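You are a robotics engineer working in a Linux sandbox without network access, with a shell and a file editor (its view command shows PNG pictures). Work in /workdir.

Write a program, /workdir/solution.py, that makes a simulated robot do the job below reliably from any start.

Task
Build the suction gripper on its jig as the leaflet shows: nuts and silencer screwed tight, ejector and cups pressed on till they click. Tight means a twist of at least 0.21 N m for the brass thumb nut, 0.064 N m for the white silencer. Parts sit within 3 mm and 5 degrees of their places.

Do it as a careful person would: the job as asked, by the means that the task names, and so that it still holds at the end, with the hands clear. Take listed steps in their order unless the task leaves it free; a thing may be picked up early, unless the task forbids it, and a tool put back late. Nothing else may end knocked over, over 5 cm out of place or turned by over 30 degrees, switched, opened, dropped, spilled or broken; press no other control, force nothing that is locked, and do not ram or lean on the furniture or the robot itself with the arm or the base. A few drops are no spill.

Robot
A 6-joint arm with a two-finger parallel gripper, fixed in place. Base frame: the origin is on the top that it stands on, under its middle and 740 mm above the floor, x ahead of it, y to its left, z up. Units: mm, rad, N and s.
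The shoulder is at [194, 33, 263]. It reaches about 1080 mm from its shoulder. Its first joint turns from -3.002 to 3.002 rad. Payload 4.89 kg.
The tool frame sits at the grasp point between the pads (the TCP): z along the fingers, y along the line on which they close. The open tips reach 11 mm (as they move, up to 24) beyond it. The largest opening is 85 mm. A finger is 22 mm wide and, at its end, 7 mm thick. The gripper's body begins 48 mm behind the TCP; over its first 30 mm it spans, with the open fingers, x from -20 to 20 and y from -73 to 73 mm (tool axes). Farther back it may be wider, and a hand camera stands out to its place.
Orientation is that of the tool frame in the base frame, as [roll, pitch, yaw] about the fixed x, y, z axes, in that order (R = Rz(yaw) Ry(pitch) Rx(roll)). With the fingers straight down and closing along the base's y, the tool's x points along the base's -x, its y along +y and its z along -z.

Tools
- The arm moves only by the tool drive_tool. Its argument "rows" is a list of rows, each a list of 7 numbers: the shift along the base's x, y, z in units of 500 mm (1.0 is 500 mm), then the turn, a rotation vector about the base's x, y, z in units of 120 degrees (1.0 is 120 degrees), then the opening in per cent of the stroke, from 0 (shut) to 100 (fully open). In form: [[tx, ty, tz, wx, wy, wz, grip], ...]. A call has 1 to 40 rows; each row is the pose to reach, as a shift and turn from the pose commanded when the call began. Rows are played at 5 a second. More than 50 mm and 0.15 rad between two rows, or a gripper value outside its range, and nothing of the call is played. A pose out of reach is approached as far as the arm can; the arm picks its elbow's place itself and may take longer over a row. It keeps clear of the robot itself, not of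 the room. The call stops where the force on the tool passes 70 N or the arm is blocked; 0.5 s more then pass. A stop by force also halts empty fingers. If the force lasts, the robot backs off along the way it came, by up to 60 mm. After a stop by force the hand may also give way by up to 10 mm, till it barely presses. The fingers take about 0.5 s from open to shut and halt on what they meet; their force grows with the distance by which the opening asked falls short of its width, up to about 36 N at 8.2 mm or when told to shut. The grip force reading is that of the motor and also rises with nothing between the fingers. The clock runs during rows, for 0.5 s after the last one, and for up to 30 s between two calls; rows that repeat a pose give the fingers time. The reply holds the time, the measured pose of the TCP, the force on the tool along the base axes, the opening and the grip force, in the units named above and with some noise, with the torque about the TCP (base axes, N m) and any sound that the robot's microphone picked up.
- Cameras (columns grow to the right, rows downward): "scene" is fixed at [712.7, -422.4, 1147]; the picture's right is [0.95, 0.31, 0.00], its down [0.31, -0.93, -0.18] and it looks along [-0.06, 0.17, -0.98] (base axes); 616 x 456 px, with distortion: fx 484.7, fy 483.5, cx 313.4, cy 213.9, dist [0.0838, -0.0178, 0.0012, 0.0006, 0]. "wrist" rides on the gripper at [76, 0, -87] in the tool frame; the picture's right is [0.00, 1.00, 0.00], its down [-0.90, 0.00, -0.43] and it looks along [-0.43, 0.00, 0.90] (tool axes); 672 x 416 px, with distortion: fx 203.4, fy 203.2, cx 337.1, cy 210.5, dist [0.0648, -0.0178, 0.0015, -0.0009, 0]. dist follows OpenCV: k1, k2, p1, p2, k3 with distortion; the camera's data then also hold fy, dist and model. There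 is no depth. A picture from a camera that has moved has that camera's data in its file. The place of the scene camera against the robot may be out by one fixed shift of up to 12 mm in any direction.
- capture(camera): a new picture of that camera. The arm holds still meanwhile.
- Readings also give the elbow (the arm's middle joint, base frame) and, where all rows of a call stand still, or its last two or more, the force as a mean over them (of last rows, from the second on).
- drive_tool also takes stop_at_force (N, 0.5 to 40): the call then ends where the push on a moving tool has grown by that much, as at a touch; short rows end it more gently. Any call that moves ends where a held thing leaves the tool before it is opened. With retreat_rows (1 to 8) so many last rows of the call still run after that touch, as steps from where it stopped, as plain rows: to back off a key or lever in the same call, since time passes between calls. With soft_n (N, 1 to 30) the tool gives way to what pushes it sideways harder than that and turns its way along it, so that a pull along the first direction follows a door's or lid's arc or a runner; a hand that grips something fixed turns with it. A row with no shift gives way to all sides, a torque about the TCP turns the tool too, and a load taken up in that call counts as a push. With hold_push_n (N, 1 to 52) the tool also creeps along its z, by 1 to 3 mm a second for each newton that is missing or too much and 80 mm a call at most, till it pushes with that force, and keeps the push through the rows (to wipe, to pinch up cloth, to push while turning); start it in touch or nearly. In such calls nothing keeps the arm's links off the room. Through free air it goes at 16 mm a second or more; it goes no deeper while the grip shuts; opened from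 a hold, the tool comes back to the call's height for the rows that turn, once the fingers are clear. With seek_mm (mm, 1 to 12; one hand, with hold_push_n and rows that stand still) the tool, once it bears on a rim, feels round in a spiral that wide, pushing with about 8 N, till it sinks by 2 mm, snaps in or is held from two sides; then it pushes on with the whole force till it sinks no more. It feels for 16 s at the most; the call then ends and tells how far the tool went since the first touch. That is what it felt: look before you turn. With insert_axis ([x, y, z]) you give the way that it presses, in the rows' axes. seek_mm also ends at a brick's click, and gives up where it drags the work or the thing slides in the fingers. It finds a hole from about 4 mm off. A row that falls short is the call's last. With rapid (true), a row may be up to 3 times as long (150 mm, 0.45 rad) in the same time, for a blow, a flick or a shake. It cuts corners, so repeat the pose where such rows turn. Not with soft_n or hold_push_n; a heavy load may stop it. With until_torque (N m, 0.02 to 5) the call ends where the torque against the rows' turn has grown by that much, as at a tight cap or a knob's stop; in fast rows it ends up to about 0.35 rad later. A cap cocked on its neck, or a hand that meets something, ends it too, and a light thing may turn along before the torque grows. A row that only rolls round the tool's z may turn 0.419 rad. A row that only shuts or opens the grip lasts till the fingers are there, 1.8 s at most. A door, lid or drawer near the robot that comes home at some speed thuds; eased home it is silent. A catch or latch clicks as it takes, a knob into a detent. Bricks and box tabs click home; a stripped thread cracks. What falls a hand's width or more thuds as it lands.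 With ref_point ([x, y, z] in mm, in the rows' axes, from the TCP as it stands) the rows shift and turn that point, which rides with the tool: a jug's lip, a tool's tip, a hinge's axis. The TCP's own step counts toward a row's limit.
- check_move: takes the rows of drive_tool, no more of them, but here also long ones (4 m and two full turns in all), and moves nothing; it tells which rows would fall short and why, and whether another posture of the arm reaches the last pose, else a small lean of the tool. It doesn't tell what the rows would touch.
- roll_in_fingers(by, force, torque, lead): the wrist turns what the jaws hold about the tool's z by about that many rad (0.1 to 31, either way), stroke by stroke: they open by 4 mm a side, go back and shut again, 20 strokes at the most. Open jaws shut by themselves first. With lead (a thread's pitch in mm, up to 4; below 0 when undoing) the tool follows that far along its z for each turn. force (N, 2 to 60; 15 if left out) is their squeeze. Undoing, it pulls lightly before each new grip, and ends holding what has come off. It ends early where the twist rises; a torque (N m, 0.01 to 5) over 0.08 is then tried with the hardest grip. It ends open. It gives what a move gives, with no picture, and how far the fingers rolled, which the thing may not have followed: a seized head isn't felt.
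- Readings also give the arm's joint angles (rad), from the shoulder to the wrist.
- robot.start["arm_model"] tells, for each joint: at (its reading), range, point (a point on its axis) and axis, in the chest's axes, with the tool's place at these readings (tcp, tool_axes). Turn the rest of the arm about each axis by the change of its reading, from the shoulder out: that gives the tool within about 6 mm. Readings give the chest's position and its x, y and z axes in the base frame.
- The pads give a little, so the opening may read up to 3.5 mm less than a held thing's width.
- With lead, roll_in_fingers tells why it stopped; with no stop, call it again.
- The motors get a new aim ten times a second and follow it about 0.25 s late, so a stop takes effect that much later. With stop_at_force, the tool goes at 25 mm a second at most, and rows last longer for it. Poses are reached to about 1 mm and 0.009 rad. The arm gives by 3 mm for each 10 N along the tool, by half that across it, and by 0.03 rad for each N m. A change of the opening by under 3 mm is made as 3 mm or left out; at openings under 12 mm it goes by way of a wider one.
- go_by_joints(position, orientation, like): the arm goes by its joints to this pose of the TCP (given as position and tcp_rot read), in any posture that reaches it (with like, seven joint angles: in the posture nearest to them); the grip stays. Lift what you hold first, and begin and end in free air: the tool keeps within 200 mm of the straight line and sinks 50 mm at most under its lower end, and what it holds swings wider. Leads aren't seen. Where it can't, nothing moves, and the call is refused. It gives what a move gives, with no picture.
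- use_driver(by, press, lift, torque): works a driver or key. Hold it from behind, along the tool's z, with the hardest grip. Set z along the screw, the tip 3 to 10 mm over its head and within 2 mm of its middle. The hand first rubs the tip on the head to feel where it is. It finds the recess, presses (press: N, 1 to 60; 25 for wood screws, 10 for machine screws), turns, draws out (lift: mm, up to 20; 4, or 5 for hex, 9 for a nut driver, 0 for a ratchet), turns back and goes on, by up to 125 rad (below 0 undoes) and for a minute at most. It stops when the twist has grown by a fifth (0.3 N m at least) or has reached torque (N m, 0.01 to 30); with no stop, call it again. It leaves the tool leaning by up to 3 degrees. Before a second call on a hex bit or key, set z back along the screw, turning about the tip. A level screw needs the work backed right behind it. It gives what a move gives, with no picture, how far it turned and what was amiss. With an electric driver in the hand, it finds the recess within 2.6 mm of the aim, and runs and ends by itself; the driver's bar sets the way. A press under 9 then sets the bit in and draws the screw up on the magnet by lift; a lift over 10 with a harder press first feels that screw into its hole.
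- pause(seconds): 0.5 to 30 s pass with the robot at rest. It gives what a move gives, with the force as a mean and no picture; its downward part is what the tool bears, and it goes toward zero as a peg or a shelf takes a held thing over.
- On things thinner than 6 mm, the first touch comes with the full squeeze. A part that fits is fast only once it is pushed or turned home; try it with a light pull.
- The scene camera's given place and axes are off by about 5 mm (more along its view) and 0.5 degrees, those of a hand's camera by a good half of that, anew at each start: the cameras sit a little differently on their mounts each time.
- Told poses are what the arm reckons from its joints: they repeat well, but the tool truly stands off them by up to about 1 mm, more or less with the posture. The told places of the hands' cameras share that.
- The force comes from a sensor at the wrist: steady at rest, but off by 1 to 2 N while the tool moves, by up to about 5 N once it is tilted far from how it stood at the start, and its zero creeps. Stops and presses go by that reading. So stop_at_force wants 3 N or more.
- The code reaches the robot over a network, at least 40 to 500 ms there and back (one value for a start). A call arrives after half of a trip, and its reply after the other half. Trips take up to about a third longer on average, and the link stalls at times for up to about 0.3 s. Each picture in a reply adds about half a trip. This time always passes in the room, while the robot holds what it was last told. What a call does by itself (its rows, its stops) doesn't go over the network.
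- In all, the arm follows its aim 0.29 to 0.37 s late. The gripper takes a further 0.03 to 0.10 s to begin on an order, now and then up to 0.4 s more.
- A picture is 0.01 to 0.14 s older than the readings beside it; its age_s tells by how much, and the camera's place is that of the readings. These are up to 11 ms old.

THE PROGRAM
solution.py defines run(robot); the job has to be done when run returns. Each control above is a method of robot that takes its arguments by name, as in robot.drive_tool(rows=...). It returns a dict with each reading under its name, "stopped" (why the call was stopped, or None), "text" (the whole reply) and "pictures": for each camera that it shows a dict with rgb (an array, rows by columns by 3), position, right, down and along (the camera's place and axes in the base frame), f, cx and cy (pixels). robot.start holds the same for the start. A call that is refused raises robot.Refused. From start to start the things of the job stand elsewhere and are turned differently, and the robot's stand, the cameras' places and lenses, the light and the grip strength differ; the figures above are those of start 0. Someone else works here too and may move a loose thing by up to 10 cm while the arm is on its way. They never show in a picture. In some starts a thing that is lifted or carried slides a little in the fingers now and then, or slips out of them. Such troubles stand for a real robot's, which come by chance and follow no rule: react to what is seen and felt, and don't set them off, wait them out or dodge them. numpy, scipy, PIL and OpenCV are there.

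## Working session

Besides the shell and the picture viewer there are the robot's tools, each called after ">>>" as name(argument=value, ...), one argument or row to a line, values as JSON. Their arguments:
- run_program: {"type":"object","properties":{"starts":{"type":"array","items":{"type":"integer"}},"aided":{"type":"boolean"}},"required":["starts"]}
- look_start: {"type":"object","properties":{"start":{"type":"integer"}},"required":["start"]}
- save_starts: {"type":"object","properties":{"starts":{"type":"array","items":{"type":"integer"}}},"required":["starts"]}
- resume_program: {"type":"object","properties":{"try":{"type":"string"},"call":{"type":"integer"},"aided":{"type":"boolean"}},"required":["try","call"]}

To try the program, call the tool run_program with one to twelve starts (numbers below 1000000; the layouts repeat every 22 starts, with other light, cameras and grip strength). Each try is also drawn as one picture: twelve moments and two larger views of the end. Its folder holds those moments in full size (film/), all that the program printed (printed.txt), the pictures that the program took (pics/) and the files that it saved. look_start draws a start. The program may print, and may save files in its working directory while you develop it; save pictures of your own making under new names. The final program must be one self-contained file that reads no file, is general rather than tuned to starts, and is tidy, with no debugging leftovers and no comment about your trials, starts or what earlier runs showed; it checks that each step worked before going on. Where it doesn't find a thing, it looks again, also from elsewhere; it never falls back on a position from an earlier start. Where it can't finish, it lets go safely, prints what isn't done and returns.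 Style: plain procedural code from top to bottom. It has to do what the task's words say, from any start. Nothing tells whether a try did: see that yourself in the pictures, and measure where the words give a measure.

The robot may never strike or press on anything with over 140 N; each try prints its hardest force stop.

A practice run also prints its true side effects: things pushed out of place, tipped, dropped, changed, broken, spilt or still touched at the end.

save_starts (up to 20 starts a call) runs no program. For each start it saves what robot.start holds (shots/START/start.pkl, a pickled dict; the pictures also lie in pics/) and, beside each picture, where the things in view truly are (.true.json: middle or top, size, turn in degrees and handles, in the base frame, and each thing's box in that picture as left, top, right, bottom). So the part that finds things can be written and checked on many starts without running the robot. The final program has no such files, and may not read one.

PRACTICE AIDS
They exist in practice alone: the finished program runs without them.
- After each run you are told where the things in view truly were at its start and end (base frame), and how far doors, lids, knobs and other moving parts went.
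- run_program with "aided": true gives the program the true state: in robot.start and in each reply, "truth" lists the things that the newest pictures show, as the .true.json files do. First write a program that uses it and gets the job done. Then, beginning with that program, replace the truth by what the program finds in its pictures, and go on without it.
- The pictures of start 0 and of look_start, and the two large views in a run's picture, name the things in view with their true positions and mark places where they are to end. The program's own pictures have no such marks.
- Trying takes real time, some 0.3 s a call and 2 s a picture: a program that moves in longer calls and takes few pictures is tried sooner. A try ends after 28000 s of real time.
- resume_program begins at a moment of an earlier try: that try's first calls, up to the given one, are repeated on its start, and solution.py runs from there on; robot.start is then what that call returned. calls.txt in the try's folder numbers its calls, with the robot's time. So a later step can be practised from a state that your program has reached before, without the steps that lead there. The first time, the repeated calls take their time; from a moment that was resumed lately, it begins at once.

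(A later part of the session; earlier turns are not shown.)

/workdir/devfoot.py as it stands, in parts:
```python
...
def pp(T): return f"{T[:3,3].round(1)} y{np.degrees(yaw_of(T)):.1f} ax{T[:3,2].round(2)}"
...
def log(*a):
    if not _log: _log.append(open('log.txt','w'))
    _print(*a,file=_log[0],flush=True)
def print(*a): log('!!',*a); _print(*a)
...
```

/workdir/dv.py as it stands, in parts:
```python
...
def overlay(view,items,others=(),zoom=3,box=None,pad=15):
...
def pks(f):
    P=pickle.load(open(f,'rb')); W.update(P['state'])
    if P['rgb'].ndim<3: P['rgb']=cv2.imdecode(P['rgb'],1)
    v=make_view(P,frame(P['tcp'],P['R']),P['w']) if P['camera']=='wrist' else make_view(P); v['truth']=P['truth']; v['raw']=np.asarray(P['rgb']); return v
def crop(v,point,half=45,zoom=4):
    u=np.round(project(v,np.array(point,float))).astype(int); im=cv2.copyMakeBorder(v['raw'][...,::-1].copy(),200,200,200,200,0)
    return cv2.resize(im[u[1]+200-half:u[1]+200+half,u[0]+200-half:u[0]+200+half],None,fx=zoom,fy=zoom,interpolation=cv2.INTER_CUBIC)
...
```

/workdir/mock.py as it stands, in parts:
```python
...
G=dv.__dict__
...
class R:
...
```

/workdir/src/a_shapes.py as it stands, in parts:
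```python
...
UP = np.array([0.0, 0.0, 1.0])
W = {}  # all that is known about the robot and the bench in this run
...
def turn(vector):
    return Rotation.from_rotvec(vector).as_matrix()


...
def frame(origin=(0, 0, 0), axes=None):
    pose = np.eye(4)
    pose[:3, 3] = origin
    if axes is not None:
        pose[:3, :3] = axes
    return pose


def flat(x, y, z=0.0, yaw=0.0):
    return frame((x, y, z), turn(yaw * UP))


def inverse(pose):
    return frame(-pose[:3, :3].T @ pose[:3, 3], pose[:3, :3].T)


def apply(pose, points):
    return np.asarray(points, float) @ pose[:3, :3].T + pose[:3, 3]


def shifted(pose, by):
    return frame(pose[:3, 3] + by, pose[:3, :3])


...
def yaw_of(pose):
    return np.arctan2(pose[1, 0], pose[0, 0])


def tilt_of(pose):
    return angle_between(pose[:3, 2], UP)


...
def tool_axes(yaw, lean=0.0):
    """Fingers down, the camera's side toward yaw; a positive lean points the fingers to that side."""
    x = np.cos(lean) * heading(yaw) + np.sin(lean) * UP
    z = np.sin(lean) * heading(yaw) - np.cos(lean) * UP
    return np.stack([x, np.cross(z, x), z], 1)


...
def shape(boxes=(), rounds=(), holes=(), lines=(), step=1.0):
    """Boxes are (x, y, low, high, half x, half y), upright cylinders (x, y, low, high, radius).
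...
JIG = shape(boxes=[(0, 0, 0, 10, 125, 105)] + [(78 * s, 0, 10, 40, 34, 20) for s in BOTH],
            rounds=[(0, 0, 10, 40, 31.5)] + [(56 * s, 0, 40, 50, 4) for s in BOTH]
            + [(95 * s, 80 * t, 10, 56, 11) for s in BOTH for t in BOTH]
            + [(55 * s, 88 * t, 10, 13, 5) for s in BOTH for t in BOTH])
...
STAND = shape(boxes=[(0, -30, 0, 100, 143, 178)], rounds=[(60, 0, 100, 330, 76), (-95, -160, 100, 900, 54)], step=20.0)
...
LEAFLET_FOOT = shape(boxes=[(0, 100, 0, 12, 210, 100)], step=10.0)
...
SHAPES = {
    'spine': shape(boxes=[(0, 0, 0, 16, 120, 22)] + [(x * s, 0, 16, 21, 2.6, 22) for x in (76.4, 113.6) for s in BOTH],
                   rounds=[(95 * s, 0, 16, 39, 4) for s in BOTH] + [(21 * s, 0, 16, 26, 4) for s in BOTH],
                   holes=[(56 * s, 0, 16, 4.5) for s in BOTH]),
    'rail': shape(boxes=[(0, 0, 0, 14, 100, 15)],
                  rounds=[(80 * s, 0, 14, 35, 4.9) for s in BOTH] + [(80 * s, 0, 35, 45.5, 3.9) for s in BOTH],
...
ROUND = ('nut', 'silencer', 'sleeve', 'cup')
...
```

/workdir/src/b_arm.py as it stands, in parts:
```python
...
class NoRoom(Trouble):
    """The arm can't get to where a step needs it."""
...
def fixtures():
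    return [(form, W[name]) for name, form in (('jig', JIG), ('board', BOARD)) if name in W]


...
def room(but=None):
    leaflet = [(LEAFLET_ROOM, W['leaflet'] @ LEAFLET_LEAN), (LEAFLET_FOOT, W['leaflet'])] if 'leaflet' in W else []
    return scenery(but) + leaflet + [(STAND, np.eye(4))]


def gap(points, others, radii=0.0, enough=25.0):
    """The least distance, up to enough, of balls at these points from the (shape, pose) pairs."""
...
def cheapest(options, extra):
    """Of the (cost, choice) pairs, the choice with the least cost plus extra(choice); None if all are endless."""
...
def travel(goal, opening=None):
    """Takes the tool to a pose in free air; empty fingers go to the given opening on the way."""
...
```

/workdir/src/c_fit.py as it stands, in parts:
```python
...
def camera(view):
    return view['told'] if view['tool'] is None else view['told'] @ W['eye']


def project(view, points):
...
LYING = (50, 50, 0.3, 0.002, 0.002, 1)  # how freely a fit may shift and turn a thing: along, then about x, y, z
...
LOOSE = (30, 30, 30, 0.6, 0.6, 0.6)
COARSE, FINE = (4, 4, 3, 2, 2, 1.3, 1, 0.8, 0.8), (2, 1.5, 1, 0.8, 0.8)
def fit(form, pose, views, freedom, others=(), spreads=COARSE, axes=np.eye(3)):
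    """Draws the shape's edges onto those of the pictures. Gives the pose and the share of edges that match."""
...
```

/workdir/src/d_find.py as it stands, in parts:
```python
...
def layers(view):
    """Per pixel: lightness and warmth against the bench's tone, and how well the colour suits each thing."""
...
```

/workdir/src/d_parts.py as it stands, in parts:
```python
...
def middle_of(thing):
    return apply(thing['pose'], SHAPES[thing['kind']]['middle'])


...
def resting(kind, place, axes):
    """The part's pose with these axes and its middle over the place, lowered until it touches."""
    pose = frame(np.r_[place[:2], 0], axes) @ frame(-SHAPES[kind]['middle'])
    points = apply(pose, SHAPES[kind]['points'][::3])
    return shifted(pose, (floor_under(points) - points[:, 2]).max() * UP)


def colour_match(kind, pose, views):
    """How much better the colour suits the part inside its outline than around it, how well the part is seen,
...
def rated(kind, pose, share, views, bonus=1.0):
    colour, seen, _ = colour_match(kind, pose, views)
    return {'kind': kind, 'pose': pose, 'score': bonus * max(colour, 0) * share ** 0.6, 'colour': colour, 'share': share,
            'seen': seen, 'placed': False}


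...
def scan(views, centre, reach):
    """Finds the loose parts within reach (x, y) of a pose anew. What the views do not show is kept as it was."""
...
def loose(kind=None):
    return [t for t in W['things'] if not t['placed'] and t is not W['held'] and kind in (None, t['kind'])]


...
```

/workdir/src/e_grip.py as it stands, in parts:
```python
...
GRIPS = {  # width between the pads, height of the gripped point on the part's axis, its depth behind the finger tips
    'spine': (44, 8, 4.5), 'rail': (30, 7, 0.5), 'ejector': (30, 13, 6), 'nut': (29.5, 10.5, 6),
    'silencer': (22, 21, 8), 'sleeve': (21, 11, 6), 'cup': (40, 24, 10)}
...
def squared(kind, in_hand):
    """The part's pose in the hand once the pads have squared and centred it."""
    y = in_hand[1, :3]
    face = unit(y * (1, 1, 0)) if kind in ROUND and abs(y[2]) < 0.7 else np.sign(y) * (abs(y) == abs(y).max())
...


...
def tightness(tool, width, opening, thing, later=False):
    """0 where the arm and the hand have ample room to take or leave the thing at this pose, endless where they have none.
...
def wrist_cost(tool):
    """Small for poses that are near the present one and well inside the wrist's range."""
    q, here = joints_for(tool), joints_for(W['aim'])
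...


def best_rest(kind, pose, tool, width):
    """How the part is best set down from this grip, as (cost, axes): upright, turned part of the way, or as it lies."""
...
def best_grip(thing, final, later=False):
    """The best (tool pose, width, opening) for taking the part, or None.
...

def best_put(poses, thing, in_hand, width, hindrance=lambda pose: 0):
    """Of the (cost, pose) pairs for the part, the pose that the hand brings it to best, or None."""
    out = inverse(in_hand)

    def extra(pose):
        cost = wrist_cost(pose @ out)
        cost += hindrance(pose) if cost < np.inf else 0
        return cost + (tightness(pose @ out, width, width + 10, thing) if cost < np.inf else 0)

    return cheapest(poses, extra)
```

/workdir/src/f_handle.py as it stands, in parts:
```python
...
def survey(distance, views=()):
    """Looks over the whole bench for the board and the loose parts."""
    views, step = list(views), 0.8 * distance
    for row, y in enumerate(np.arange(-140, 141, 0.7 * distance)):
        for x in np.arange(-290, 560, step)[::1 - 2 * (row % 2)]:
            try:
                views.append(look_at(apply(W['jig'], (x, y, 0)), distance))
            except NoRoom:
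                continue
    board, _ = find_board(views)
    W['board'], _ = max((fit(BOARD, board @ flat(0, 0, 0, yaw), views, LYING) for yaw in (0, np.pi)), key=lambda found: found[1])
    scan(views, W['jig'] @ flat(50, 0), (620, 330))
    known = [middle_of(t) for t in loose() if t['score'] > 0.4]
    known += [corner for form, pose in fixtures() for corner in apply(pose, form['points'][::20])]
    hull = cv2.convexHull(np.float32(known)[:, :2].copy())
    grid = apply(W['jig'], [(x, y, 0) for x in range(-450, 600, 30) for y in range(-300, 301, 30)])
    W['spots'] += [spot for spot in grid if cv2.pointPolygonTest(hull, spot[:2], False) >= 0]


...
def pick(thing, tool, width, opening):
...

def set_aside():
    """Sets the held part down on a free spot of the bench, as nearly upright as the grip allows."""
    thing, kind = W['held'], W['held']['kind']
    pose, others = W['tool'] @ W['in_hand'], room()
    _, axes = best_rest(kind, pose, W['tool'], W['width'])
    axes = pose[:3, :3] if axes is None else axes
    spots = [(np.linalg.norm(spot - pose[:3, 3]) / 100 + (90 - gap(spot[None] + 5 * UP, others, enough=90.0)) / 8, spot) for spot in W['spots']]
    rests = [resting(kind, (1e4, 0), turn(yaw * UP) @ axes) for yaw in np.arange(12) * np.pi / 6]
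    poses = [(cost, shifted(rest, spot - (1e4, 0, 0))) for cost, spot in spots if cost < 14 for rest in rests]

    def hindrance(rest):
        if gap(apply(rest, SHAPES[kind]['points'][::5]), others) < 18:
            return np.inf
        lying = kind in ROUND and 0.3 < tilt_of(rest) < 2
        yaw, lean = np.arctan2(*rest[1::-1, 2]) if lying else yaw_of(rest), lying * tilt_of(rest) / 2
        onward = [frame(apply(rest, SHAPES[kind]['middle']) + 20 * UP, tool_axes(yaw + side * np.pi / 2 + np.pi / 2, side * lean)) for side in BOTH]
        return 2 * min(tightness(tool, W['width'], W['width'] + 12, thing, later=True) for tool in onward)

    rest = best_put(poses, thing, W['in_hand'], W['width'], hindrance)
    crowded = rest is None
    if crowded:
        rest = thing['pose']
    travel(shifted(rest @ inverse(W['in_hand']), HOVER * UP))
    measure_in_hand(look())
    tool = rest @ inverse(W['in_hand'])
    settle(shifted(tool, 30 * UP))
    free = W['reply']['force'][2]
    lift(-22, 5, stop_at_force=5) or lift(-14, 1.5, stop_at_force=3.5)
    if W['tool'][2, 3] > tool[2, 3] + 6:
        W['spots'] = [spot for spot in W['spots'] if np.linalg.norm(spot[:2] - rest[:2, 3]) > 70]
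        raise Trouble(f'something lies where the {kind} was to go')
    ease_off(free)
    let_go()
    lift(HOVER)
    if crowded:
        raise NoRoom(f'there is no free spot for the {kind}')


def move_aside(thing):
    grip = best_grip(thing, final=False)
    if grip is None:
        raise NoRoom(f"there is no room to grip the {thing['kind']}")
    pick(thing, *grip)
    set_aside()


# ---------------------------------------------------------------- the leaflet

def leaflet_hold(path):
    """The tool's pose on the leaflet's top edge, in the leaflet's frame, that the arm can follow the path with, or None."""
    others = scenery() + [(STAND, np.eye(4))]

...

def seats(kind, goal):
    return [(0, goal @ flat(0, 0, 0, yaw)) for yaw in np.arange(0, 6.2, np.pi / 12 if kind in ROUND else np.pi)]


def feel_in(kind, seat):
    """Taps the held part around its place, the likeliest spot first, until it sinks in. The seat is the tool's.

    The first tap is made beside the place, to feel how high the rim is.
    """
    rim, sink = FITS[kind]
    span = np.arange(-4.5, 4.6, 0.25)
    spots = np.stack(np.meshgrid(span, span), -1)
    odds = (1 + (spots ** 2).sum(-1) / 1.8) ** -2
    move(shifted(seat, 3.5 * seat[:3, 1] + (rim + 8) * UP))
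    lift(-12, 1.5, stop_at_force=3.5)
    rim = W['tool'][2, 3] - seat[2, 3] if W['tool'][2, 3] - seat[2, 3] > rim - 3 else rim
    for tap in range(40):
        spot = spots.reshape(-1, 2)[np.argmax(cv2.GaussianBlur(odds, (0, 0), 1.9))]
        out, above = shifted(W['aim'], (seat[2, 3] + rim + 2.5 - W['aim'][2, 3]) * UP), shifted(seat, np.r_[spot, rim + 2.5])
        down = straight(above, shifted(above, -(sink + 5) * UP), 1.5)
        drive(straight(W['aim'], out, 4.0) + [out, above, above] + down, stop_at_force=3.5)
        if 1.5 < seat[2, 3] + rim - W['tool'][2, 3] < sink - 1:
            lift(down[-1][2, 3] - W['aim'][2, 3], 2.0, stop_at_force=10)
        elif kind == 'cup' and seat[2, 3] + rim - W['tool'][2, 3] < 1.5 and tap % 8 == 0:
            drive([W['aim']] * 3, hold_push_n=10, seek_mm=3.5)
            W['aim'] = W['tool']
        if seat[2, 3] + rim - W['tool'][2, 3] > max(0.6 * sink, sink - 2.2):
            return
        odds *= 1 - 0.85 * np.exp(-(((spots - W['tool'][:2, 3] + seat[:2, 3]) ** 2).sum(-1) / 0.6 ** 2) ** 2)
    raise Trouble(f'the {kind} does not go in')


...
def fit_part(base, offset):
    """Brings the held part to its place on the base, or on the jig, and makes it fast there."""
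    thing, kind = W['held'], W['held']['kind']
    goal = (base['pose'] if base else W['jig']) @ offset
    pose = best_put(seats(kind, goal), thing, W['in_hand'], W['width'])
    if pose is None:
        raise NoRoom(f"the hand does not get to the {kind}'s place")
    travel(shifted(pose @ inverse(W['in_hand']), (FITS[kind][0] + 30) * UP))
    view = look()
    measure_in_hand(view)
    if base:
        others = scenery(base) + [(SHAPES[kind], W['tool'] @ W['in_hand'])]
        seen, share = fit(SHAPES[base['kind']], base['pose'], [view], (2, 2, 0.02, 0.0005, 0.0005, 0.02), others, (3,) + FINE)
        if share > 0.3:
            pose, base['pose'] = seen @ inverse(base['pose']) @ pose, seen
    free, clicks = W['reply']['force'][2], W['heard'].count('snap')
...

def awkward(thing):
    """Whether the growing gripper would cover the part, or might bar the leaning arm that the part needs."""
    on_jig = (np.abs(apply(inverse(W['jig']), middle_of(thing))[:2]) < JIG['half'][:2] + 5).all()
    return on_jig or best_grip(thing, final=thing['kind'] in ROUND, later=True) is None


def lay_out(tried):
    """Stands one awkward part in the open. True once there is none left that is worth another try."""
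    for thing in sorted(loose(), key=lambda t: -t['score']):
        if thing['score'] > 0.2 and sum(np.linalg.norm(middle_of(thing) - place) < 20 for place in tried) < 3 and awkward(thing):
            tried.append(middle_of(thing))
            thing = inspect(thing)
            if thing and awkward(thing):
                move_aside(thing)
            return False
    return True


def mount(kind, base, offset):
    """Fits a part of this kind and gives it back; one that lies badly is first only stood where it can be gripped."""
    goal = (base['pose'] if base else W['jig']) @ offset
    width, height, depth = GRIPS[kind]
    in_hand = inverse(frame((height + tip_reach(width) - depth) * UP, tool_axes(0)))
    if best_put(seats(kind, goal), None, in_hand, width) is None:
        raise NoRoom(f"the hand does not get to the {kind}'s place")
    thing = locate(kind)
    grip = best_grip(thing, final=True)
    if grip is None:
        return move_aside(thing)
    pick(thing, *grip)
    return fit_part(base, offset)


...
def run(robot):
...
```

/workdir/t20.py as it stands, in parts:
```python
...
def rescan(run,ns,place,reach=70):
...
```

View /workdir/v/a.png

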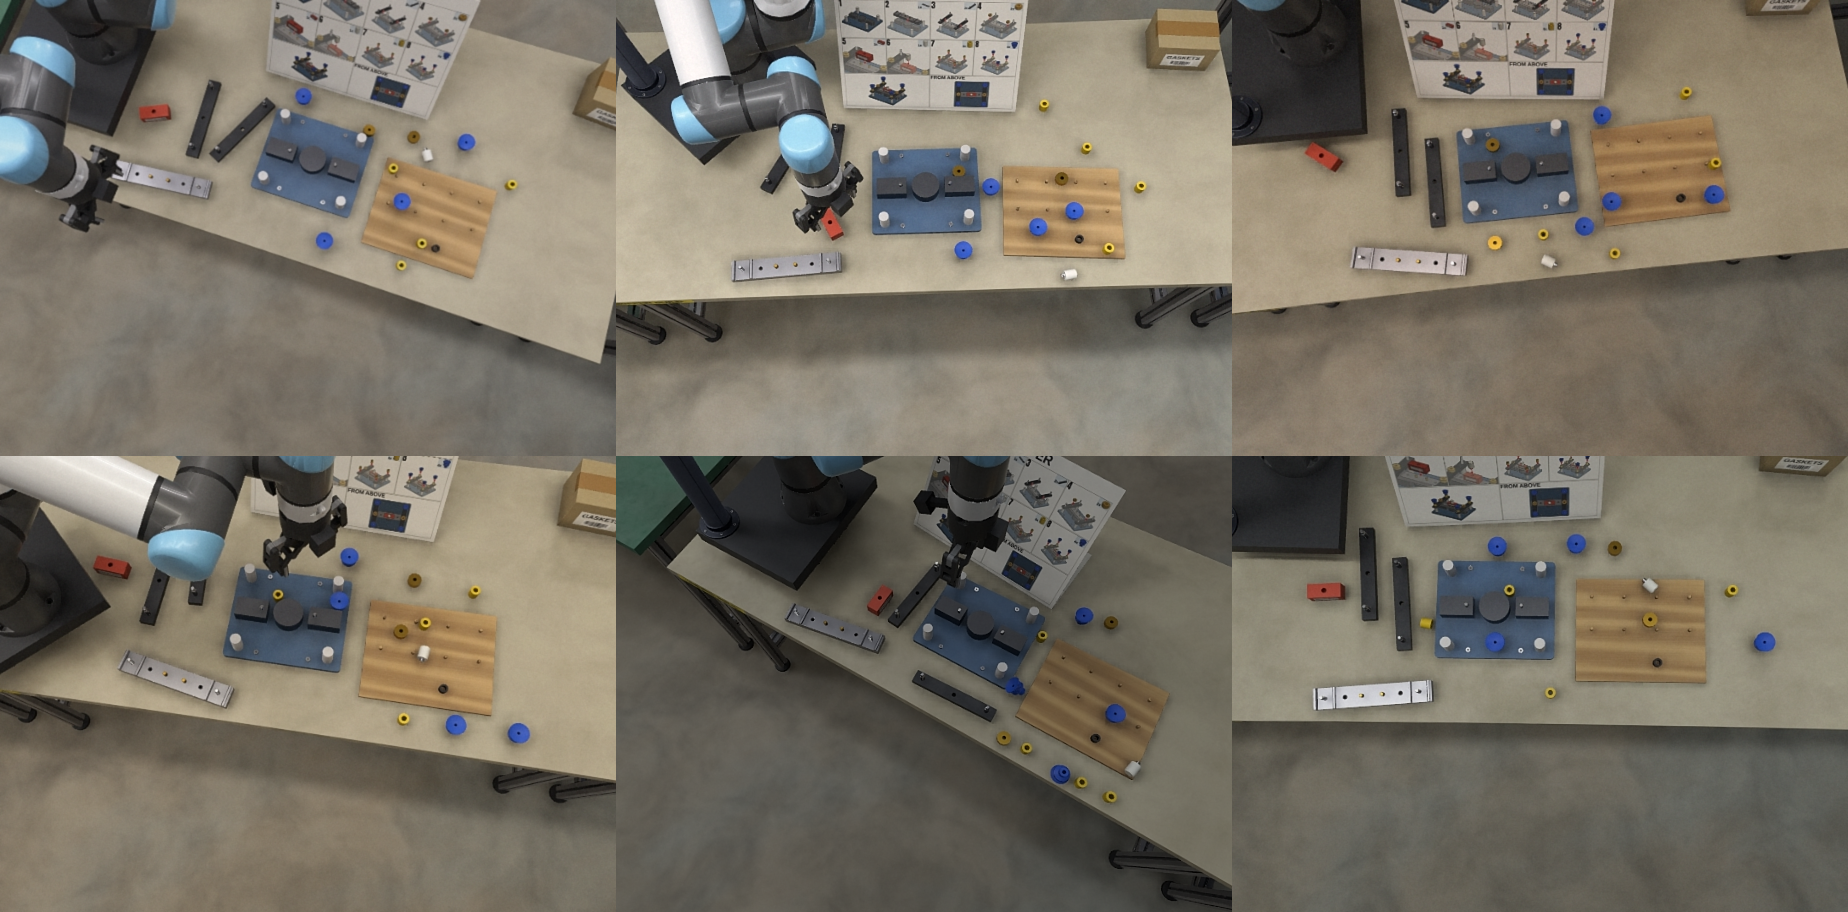

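```bash
cd /workdir && cat > ed.py <<'EOF'
def sub(f,a,b,n=1):
    f='/workdir/'+f; s=open(f).read(); assert s.count(a)>=1,(f,a); s=s.replace(a,b) if n==0 else s.replace(a,b,n); open(f,'w').write(s)
def between(f,a,b,new):
    f='/workdir/'+f; s=open(f).read(); i=s.index(a); j=s.index(b,i) if b else len(s); open(f,'w').write(s[:i]+new+s[j:])
EOF
python3 - <<'EOF'
from ed import *
between('src/e_grip.py','def best_put(',None,'''def put_cost(pose, thing, in_hand, width):
    """How awkward it is to bring the part, held like this, to the pose; endless where it can't be done."""
    tool = pose @ inverse(in_hand)
    cost = wrist_cost(tool)
    return cost + tightness(tool, width, width + 10, thing) if cost < np.inf else cost


def onward_cost(kind, rest):
    """How awkward it will be to take the part on from this pose, to fit it or to stand it up."""
    if tilt_of(rest) < 0.12:
        return 0 if best_grip({'kind': kind, 'pose': rest}, final=True, later=True) else np.inf
    lying = kind in ROUND and tilt_of(rest) < 2
    yaw, lean = np.arctan2(*rest[1::-1, 2]) if lying else yaw_of(rest), lying * tilt_of(rest) / 2
    tools = [frame(apply(rest, SHAPES[kind]['middle']) + 20 * UP, tool_axes(yaw + k * np.pi, (2 * k - 1) * lean)) for k in (0, 1)]
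    return 2 * min(tightness(tool, GRIPS[kind][0], GRIPS[kind][0] + 12, None, later=True) for tool in tools)


def free_rest(thing, tool, in_hand, width):
    """A pose for the part on a free spot of the bench, as nearly upright as this grip allows, or None."""
    kind, pose, others = thing['kind'], tool @ in_hand, room(thing)
    _, axes = best_rest(kind, pose, tool, width)
    axes = pose[:3, :3] if axes is None else axes
    spaces = [gap(spot[None] + 5 * UP, others, enough=90.0) for spot in W['spots']]
    rests = [resting(kind, (1e4, 0), turn(yaw * UP) @ axes) for yaw in np.arange(12) * np.pi / 6]
    options = [(np.linalg.norm(spot - pose[:3, 3]) / 100 - space / 8, shifted(rest, spot - (1e4, 0, 0)))
               for spot, space in zip(W['spots'], spaces) if space > 25 for rest in rests]

    def hindrance(rest):
        cost = put_cost(rest, thing, in_hand, width) if gap(apply(rest, SHAPES[kind]['points'][::5]), others) > 18 else np.inf
        return cost + onward_cost(kind, rest) if cost < np.inf else cost

    return cheapest(options, hindrance)


def best_seat(kind, goal, thing, in_hand, width):
    """Of the ways that the part may sit at the goal, the one that the hand brings it to best."""
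    seats = [(0, goal @ flat(0, 0, 0, yaw)) for yaw in np.arange(0, 6.2, np.pi / 12 if kind in ROUND else np.pi)]
    seat = cheapest(seats, lambda pose: put_cost(pose, thing, in_hand, width))
    if seat is None:
        raise NoRoom(f"the hand does not get to the {kind}'s place")
    return seat
''')
between('src/f_handle.py','def set_aside(','    travel(shifted(rest @ inverse','''def set_aside():
    """Sets the held part down on a free spot of the bench or, for want of one, back where it was."""
    thing, kind = W['held'], W['held']['kind']
    rest = free_rest(thing, W['tool'], W['in_hand'], W['width'])
    rest = thing['pose'] if rest is None else rest
''')
sub('src/f_handle.py','''    if crowded:
        raise NoRoom(f'there is no free spot for the {kind}')
''','')
between('src/f_handle.py','def move_aside(','# ---','''def move_aside(thing):
    kind, grip = thing['kind'], best_grip(thing, final=False)
    if grip is None:
        raise NoRoom(f'there is no room to grip the {kind}')
    tool, width, opening = grip
    if free_rest(thing, tool, squared(kind, inverse(tool) @ thing['pose']), width) is None:
        W['misses'].append(tool)
        raise NoRoom(f'there is no free spot for the {kind}')
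    pick(thing, tool, width, opening)
    set_aside()


''')
between('src/f_handle.py','def seats(','def feel_in','')
sub('src/f_handle.py','''    pose = best_put(seats(kind, goal), thing, W['in_hand'], W['width'])
    if pose is None:
        raise NoRoom(f"the hand does not get to the {kind}'s place")
''','''    pose = best_seat(kind, goal, thing, W['in_hand'], W['width'])
''')
sub('src/f_handle.py','''    if best_put(seats(kind, goal), None, in_hand, width) is None:
        raise NoRoom(f"the hand does not get to the {kind}'s place")
''','''    best_seat(kind, goal, None, in_hand, width)
''')
sub('src/f_handle.py','''    known += [corner for form, pose in fixtures() for corner in apply(pose, form['points'][::20])]''',
'''    footprints = fixtures() + [(LEAFLET_FOOT, W['leaflet']), (STAND, np.eye(4))]
    known += [point for form, pose in footprints for point in apply(pose, form['points'][form['points'][:, 2] < 1])]''')
EOF
cat > m_d7.py <<'EOF'
from mock import *
import mock
n=int(sys.argv[1]); rb=mock.rb=R(n)
def pr(*a):
    print(*a, pp(W['tool']), W['held'] and pp(W['tool']@W['in_hand']), rb.held and pp(rb.held['pose']), rb.ev)
    if 'Trying' in a[0]: sys.exit()
G['print']=pr
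run(rb)
EOF
(OMP_NUM_THREADS=1 python3 mock.py 12 18 8 > a.txt 2>&1 &); OMP_NUM_THREADS=1 python3 m_d7.py 2; OMP_NUM_THREADS=1 python3 mock.py 16; sleep 45; cat a.txt
```

```text
The gripper is built. [554.7  69.9 330. ] yaw 165.99 ax [-0. -0. -1.] None None ['sleeve(960 T0 L11->T0 L11)', 'nut(939 T0 L11->T0 L11)', 'silencer(652 T90 L46->T0 L44)', 'nut(875 T47 L0->T0 L47)', 'cup(1044 T0 L34->T0 L34)', 'rail(268 T0 L11->T0 L11)']
16 103s 550 135 2807  leaflet->[323. 193.] cup(1015 T0 L23->T0 L23) silencer(756 T90 L46->T0 L44) cup(552 T0 L0->T0 L0) sleeve(421 T90 L0->T90 L0) sleeve(501 T0 L34->T0 L34) sleeve(289 T90 L46->T0 L44) rail(265 T0 L11->T0 L11) ejector(282 T0 L11->T0 L11) leaflet->[ 13. 193.] [The gripper is built.]
12 69s 469 129 2362  leaflet->[141. 171.] rail(381 T0 L0->T0 L0) [there is no room to grip the ejector.] nut(426 T0 L0->T0 L0) silencer(680 T90 L34->T0 L56) [there is no room to grip the ejector.] [there is no room to grip the ejector.] rail(279 T0 L11->T0 L11) ejector(239 T0 L46->T0 L46) leaflet->[  1. 171.] [The gripper is built.]
18 101s 492 129 2483  sleeve(940 T0 L11->T0 L11) sleeve(628 T0 L0->T0 L0) [there is no free spot for the rail.] cup(653 T54 L0->T0 L54) cup(844 T180 L34->T90 L56) cup(252 T54 L34->T0 L19) [there is no free spot for the rail.] [there is no free spot for the rail.] silencer(938 T90 L46->T0 L44) rail(319 T0 L23->T0 L23) ejector(273 T0 L11->T0 L11) [The gripper is built.]
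```

```bash
cd /workdir && python3 - <<'EOF'
from ed import *
between('src/f_handle.py','def set_aside(','    travel(shifted(rest @ inverse','''def set_aside():
    """Sets the held part down on a free spot of the bench or, for want of one, back where it was."""
    thing, kind = W['held'], W['held']['kind']
    spot = free_rest(thing, W['tool'], W['in_hand'], W['width'])
    rest = thing['pose'] if spot is None else spot
''')
sub('src/f_handle.py','''    if W['tool'][2, 3] > tool[2, 3] + 6:
        W['spots'] = [spot for spot in W['spots'] if np.linalg.norm(spot[:2] - rest[:2, 3]) > 70]''','''    if spot is not None and W['tool'][2, 3] > tool[2, 3] + 6:
        W['spots'] = [place for place in W['spots'] if np.linalg.norm(place[:2] - rest[:2, 3]) > 70]''')
between('src/f_handle.py','def move_aside(','# ---','''def grip_to_move(thing):
    """A grip by which the part can be set down on a free spot, or None."""
    grip = best_grip(thing, final=False)
    if grip and free_rest(thing, grip[0], squared(thing['kind'], inverse(grip[0]) @ thing['pose']), grip[1]) is None:
        W['misses'].append(grip[0])
        return None
    return grip


def move_aside(thing):
    grip = grip_to_move(thing)
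    if grip is None:
        raise NoRoom(f"there is no room to move the {thing['kind']}")
    pick(thing, *grip)
    set_aside()


''')
between('src/f_handle.py','def awkward(','def lay_out','''def awkward(thing):
    """Whether the part lies on the jig, or can be moved now from where the growing gripper might bar the hand or the arm."""
    if (np.abs(apply(inverse(W['jig']), middle_of(thing))[:2]) < JIG['half'][:2] + 5).all():
        return True
    return best_grip(thing, final=thing['kind'] in ROUND, later=True) is None and grip_to_move(thing) is not None


''')
EOF
cat > t25.py <<'EOF'
from t20 import *
ims=[]
for ns,pl in (((276,279),(1079,4)),((288,291),(1079,4)),((300,303),(1079,4))):
    V=rescan('026_start51',ns,pl)
    t=max(loose('silencer'),key=lambda t:t['score'])
    tr=[x for x in V[-1]['truth'] if 'silencer' in x['name']][0]; print(tr, pp(t['pose']))
    for v in V:
        print(colour_match('silencer',t['pose'],[v])[:2], camera(v)[:3,3])
        u=np.round(project(v,middle_of(t))).astype(int); box=np.r_[u-35,u+35]
        ims.append(np.vstack([crop(v,middle_of(t),35,4),overlay(v,[(SHAPES['silencer'],t['pose'])],zoom=4,box=box),cv2.resize(cv2.cvtColor(np.uint8(255*layers(v)['silencer'][box[1]:box[3],box[0]:box[2]]),cv2.COLOR_GRAY2BGR),None,fx=4,fy=4)]))
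cv2.imwrite('v/a.png',np.hstack(ims))
EOF
python3 t25.py
```

```text
0.5s silencer[1080    2   11] T90 0.23=0.53*0.25 err[ 1.3 -1.6 -0.1] T90
{'name': 'white silencer', 'centre': [1079.0, 4.0, 11.0], 'size': [22.0, 22.0, 34.0], 'yaw': 58.0, 'tilt': 90, 'foot_top_z': [-4.0, 26.0]} [1065.12   10.41   10.91] yaw 62.24 ax [ 0.89 -0.47 -0.  ]
(np.float64(0.5581732894443042), np.float64(0.719118526984205)) [941.74   3.87 157.3 ]
(np.float64(0.4312743792539151), np.float64(0.4801481278348693)) [950.85 124.72 112.76]
0.6s silencer[1083    1   11] T90 0.25=0.53*0.28 err[ 4.1 -3.1 -0. ] T90
{'name': 'white silencer', 'centre': [1079.0, 4.0, 11.0], 'size': [22.0, 22.0, 34.0], 'yaw': 58.0, 'tilt': 90, 'foot_top_z': [-4.0, 26.0]} [1097.89   -7.73   10.97] yaw 59.74 ax [-0.86  0.5   0.  ]
(np.float64(0.5706093009028318), np.float64(0.7537654184389543)) [952.08 -35.21 157.52]
(np.float64(0.43455312282044384), np.float64(0.5162866843264212)) [955.74 119.92 112.04]
0.6s silencer[1084    1   11] T90 0.23=0.53*0.25 err[ 4.7 -3.2 -0.1] T90
{'name': 'white silencer', 'centre': [1079.0, 4.0, 11.0], 'size': [22.0, 22.0, 34.0], 'yaw': 58.0, 'tilt': 90, 'foot_top_z': [-4.0, 26.0]} [1098.61   -7.49   10.92] yaw 60.92 ax [-0.87  0.49 -0.  ]
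(np.float64(0.5839118897042301), np.float64(0.7484600817572984)) [951.56 -35.53 157.19]
(np.float64(0.4097626139936848), np.float64(0.512174284009439)) [955.22 119.62 111.42]
```

View /workdir/v/a.png

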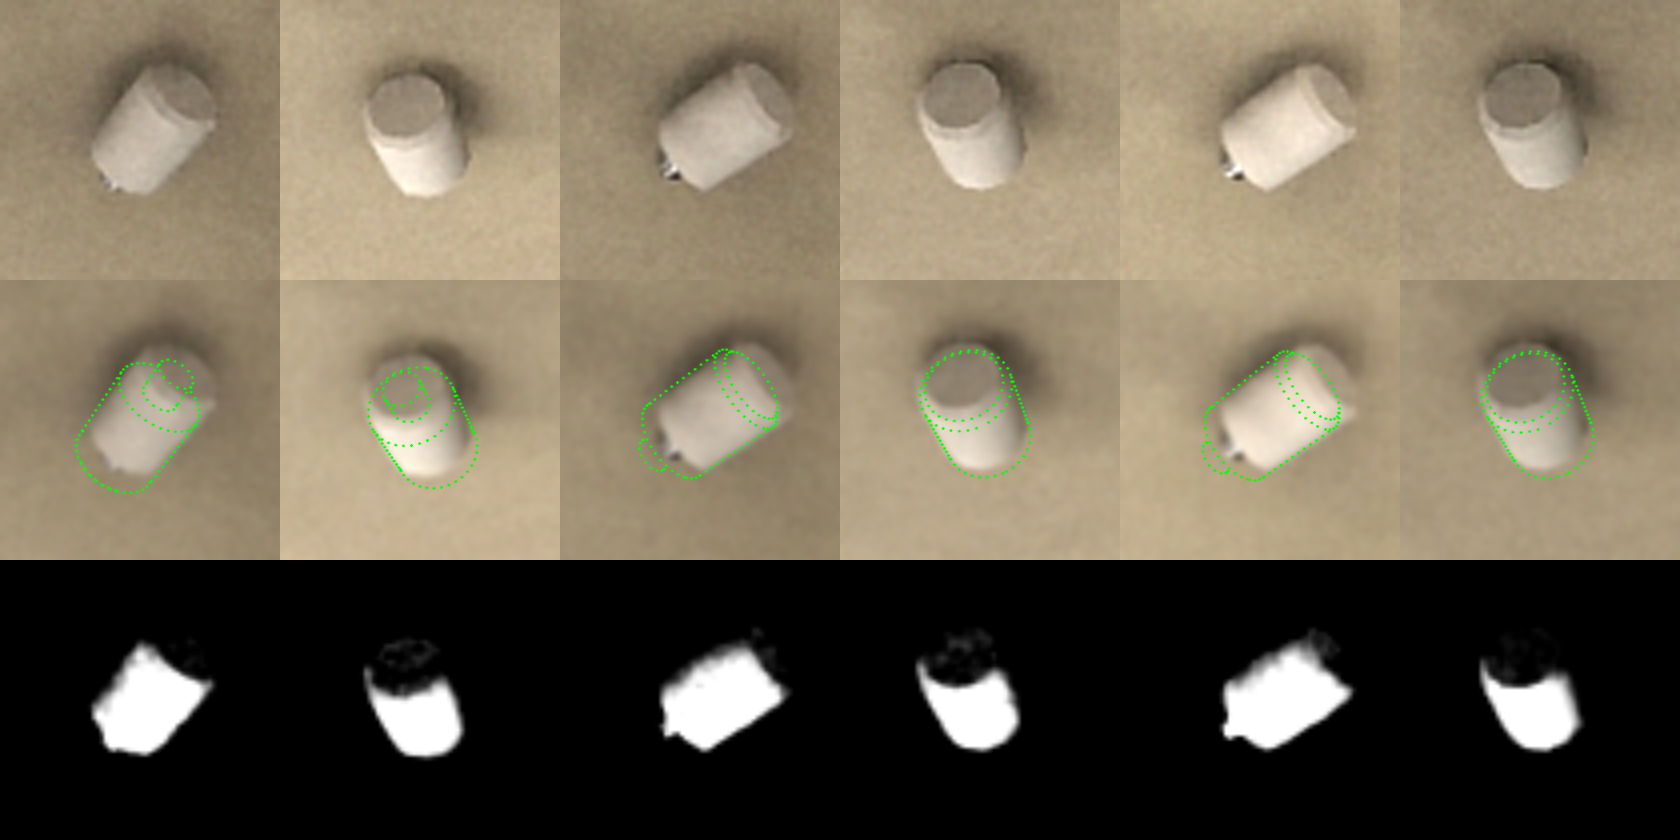

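```bash
cd /workdir && cat > bench.py <<'EOF'
from t20 import *
import re,os
def cases(run):
    L=open(f'runs/{run}/log.txt').read().split('\n'); caps=[]; out=[]
    for l in L:
        m=re.match(r'\s+#(\d+) capture',l)
        if m: caps.append(int(m[1]))
        elif l.startswith('  scan'):
            if len(caps)==2: out.append(tuple(caps))
            caps=[]
        elif not l.startswith('      #'): caps=[]
    return out
def one(run,ns):
    V=[pks(f'runs/{run}/v{n:04d}.pkl') for n in ns]
    A=np.zeros((3,3)); b=np.zeros(3)
    for v in V:
        c=camera(v); d=c[:3,2]; M=np.eye(3)-np.outer(d,d); A+=M; b+=M@c[:3,3]
    place=np.linalg.solve(A,b)
    T=[x for x in V[-1]['truth'] or [] if x['name'].split()[-1] in SHAPES and np.linalg.norm(np.array(x['centre'])[:2]-place[:2])<40 and x['centre'][2]<55]
    if not T or np.linalg.norm(camera(V[0])[:3,3]-place)>270: return None
    x=min(T,key=lambda x:np.linalg.norm(x['centre']-place)); kind=x['name'].split()[-1]
    W['things']=[t for t in W['things'] if t['placed'] or np.linalg.norm(middle_of(t)[:2]-place[:2])>70]
    t0=time.time(); scan(V,flat(*place[:2]),(70,70)); dt=time.time()-t0
    F=[t for t in loose(kind) if np.linalg.norm(middle_of(t)-x['centre'])<30]
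    if not F: return f"{run} {ns} {kind} T{x['tilt']} MISSING",True,dt
    t=max(F,key=lambda t:t['score']); e=np.linalg.norm(middle_of(t)-x['centre']); dT=np.degrees(tilt_of(t['pose']))-x['tilt']
    return f"{run} {ns} {kind} T{x['tilt']} err {e:.1f} dT {dT:.0f} {t['score']:.2f}={t['colour']:.2f}*{t['share']:.2f}",e>2.2 or abs(dT)>8 or t['score']<.33,dt
if __name__=='__main__':
    n=bad=0; tt=0
    for run in sys.argv[1:]:
        for ns in cases(run):
            r=one(run,ns)
            if r:
                n+=1; bad+=r[1]; tt+=r[2]
                if r[1] or os.environ.get('ALL'): print(r[0],flush=True)
    print(n,'cases',bad,'bad',round(tt),'s')
EOF
(OMP_NUM_THREADS=1 python3 bench.py 025_start11 026_start45 026_start57 > a.txt 2>&1 &) ; OMP_NUM_THREADS=1 python3 bench.py 026_start51; sleep 20; cat a.txt
```

```text
026_start51 (276, 279) silencer T90 err 2.0 dT 0 0.23=0.53*0.24
026_start51 (288, 291) silencer T90 err 5.3 dT -0 0.25=0.53*0.28
026_start51 (300, 303) silencer T90 err 6.1 dT 0 0.23=0.53*0.24
026_start51 (756, 759) cup T161 err 3.2 dT 19 0.34=0.73*0.28
026_start51 (789, 793) cup T89 err 8.5 dT -62 0.26=0.65*0.24
026_start51 (803, 807) cup T89 err 8.1 dT -54 0.26=0.68*0.22
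34 cases 6 bad 44 s
026_start45 (259, 262) nut T180 err 3.8 dT -157 0.17=0.34*0.36
```

```bash
cd /workdir && sleep 20; cat a.txt; python3 - <<'EOF'
from ed import *
between('src/d_parts.py',"    if sum(colour_match(kind, things[0]['pose'], [view])[1] > 0.6",'def scan(','''    sights = sorted(colour_match(kind, things[0]['pose'], [view])[1] for view in views)[-2]
    freedom, dice = LOOSE if sights > 0.45 else LYING, np.random.default_rng(0)
    for attempt in range(36 if sights > 0.3 else 0):
        best = max(things, key=lambda t: t['score'])
        if attempt > 2 and (best['share'] > 0.6 or best['score'] < 0.12):
            break
        start = things[attempt % min(3, len(things))]
        if attempt > 2:
            spin = np.pi * UP if attempt % 8 == 3 else dice.normal(0, 0.3, 3) * (UP if freedom is LYING else 1)
            start = best if attempt % 3 else things[dice.integers(min(6, len(things)))]
            start = resting(kind, middle_of(start) + dice.normal(0, 3.5, 3), turn(spin) @ start['pose'][:3, :3])
        pose, share = fit(form, start if attempt > 2 else start['pose'], views, freedom, others, (3, 2, 2) + FINE)
        if kind not in ROUND or tilt_of(pose) > 0.12:
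            things.append(rated(kind, pose, share, views, 0.92))
    return max(things, key=lambda t: t['score'])


''')
EOF
(OMP_NUM_THREADS=1 python3 bench.py 025_start11 026_start45 026_start57 > a.txt 2>&1 &) ; OMP_NUM_THREADS=1 python3 bench.py 026_start51; sleep 60; cat a.txt
```

```text
026_start45 (259, 262) nut T180 err 3.8 dT -157 0.17=0.34*0.36
026_start51 (276, 279) silencer T90 err 0.5 dT 1 0.30=0.52*0.45
026_start51 (288, 291) silencer T90 err 0.4 dT 1 0.32=0.53*0.49
026_start51 (300, 303) silencer T90 err 0.4 dT 0 0.32=0.53*0.50
026_start51 (664, 667) cup T152 err 4.7 dT -3 0.34=0.79*0.29
026_start51 (789, 793) cup T89 err 8.1 dT -35 0.25=0.67*0.19
026_start51 (803, 807) cup T89 err 9.1 dT 88 0.25=0.69*0.21
34 cases 6 bad 76 s
026_start45 (259, 262) nut T180 err 0.6 dT -0 0.29=0.38*0.74
026_start57 (304, 308) silencer T94 err 3.0 dT -4 0.37=0.63*0.41
026_start57 (320, 324) silencer T94 err 3.4 dT -4 0.37=0.63*0.42
026_start57 (338, 342) silencer T94 err 9.2 dT -4 0.29=0.56*0.32
026_start57 (354, 358) silencer T94 err 2.8 dT -4 0.37=0.64*0.40
026_start57 (369, 373) silencer T94 err 9.2 dT -4 0.30=0.57*0.34
026_start57 (387, 391) silencer T94 err 9.0 dT -4 0.30=0.58*0.33
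026_start57 (405, 409) silencer T94 err 8.9 dT -4 0.29=0.57*0.33
72 cases 8 bad 153 s
```

```bash
cd /workdir && cat > t26.py <<'EOF'
from bench import *
ims=[]
for run,ns,kind in eval(sys.argv[1]):
    print(one(run,ns)[0])
    V=[make for make in []]
    things=list(W['things']); V=[pks(f'runs/{run}/v{n:04d}.pkl') for n in ns]; W['things']=things
    tr=[x for x in V[-1]['truth'] if kind in x['name'] and x['centre'][2]<55]
    t=max([t for t in loose(kind) if 'seen' in t and colour_match(kind,t['pose'],[dict(v,sight=np.ones(v['image'].shape[:2])) for v in V])[1]>0.6],key=lambda t:t['score']) 
    print(min(tr,key=lambda x:np.linalg.norm(x['centre']-middle_of(t))), pp(t['pose']))
    for v in V:
        u=np.round(project(v,middle_of(t))).astype(int); box=np.r_[u-35,u+35]
        ims.append(np.vstack([crop(v,middle_of(t),35,4),overlay(v,[(SHAPES[kind],t['pose'])],zoom=4,box=box),cv2.resize(cv2.cvtColor(np.uint8(255*layers(v)[kind][box[1]:box[3],box[0]:box[2]]),cv2.COLOR_GRAY2BGR),None,fx=4,fy=4)]))
cv2.imwrite('v/a.png',np.hstack(ims))
EOF
python3 t26.py "[('026_start57',(338,342),'silencer'),('026_start57',(304,308),'silencer'),('026_start51',(803,807),'cup')]"
```

```text
026_start57 (338, 342) silencer T94 err 2.9 dT -3 0.35=0.62*0.44
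{'name': 'white silencer', 'centre': [1101.0, -132.0, 12.0], 'size': [22.0, 22.0, 34.0], 'yaw': 80.0, 'tilt': 94, 'foot_top_z': [-4.0, 28.0]} [1085.79 -132.1    13.14] yaw -94.71 ax [ 0.99 -0.12 -0.02]
026_start57 (304, 308) silencer T94 err 3.0 dT -4 0.37=0.63*0.41
{'name': 'white silencer', 'centre': [1101.0, -132.0, 12.0], 'size': [22.0, 22.0, 34.0], 'yaw': 80.0, 'tilt': 94, 'foot_top_z': [-4.0, 28.0]} [1086.28 -132.17   12.62] yaw 86.17 ax [ 0.99 -0.1  -0.  ]
026_start51 (803, 807) cup T89 err 9.1 dT 88 0.25=0.69*0.21
{'name': 'blue suction cup', 'centre': [730.0, -188.0, 19.0], 'size': [40.0, 40.0, 34.0], 'yaw': 86.0, 'tilt': 89, 'foot_top_z': [-9.0, 47.0]} [ 733.16 -185.74   44.14] yaw -179.97 ax [-0.03 -0.04 -1.  ]
```

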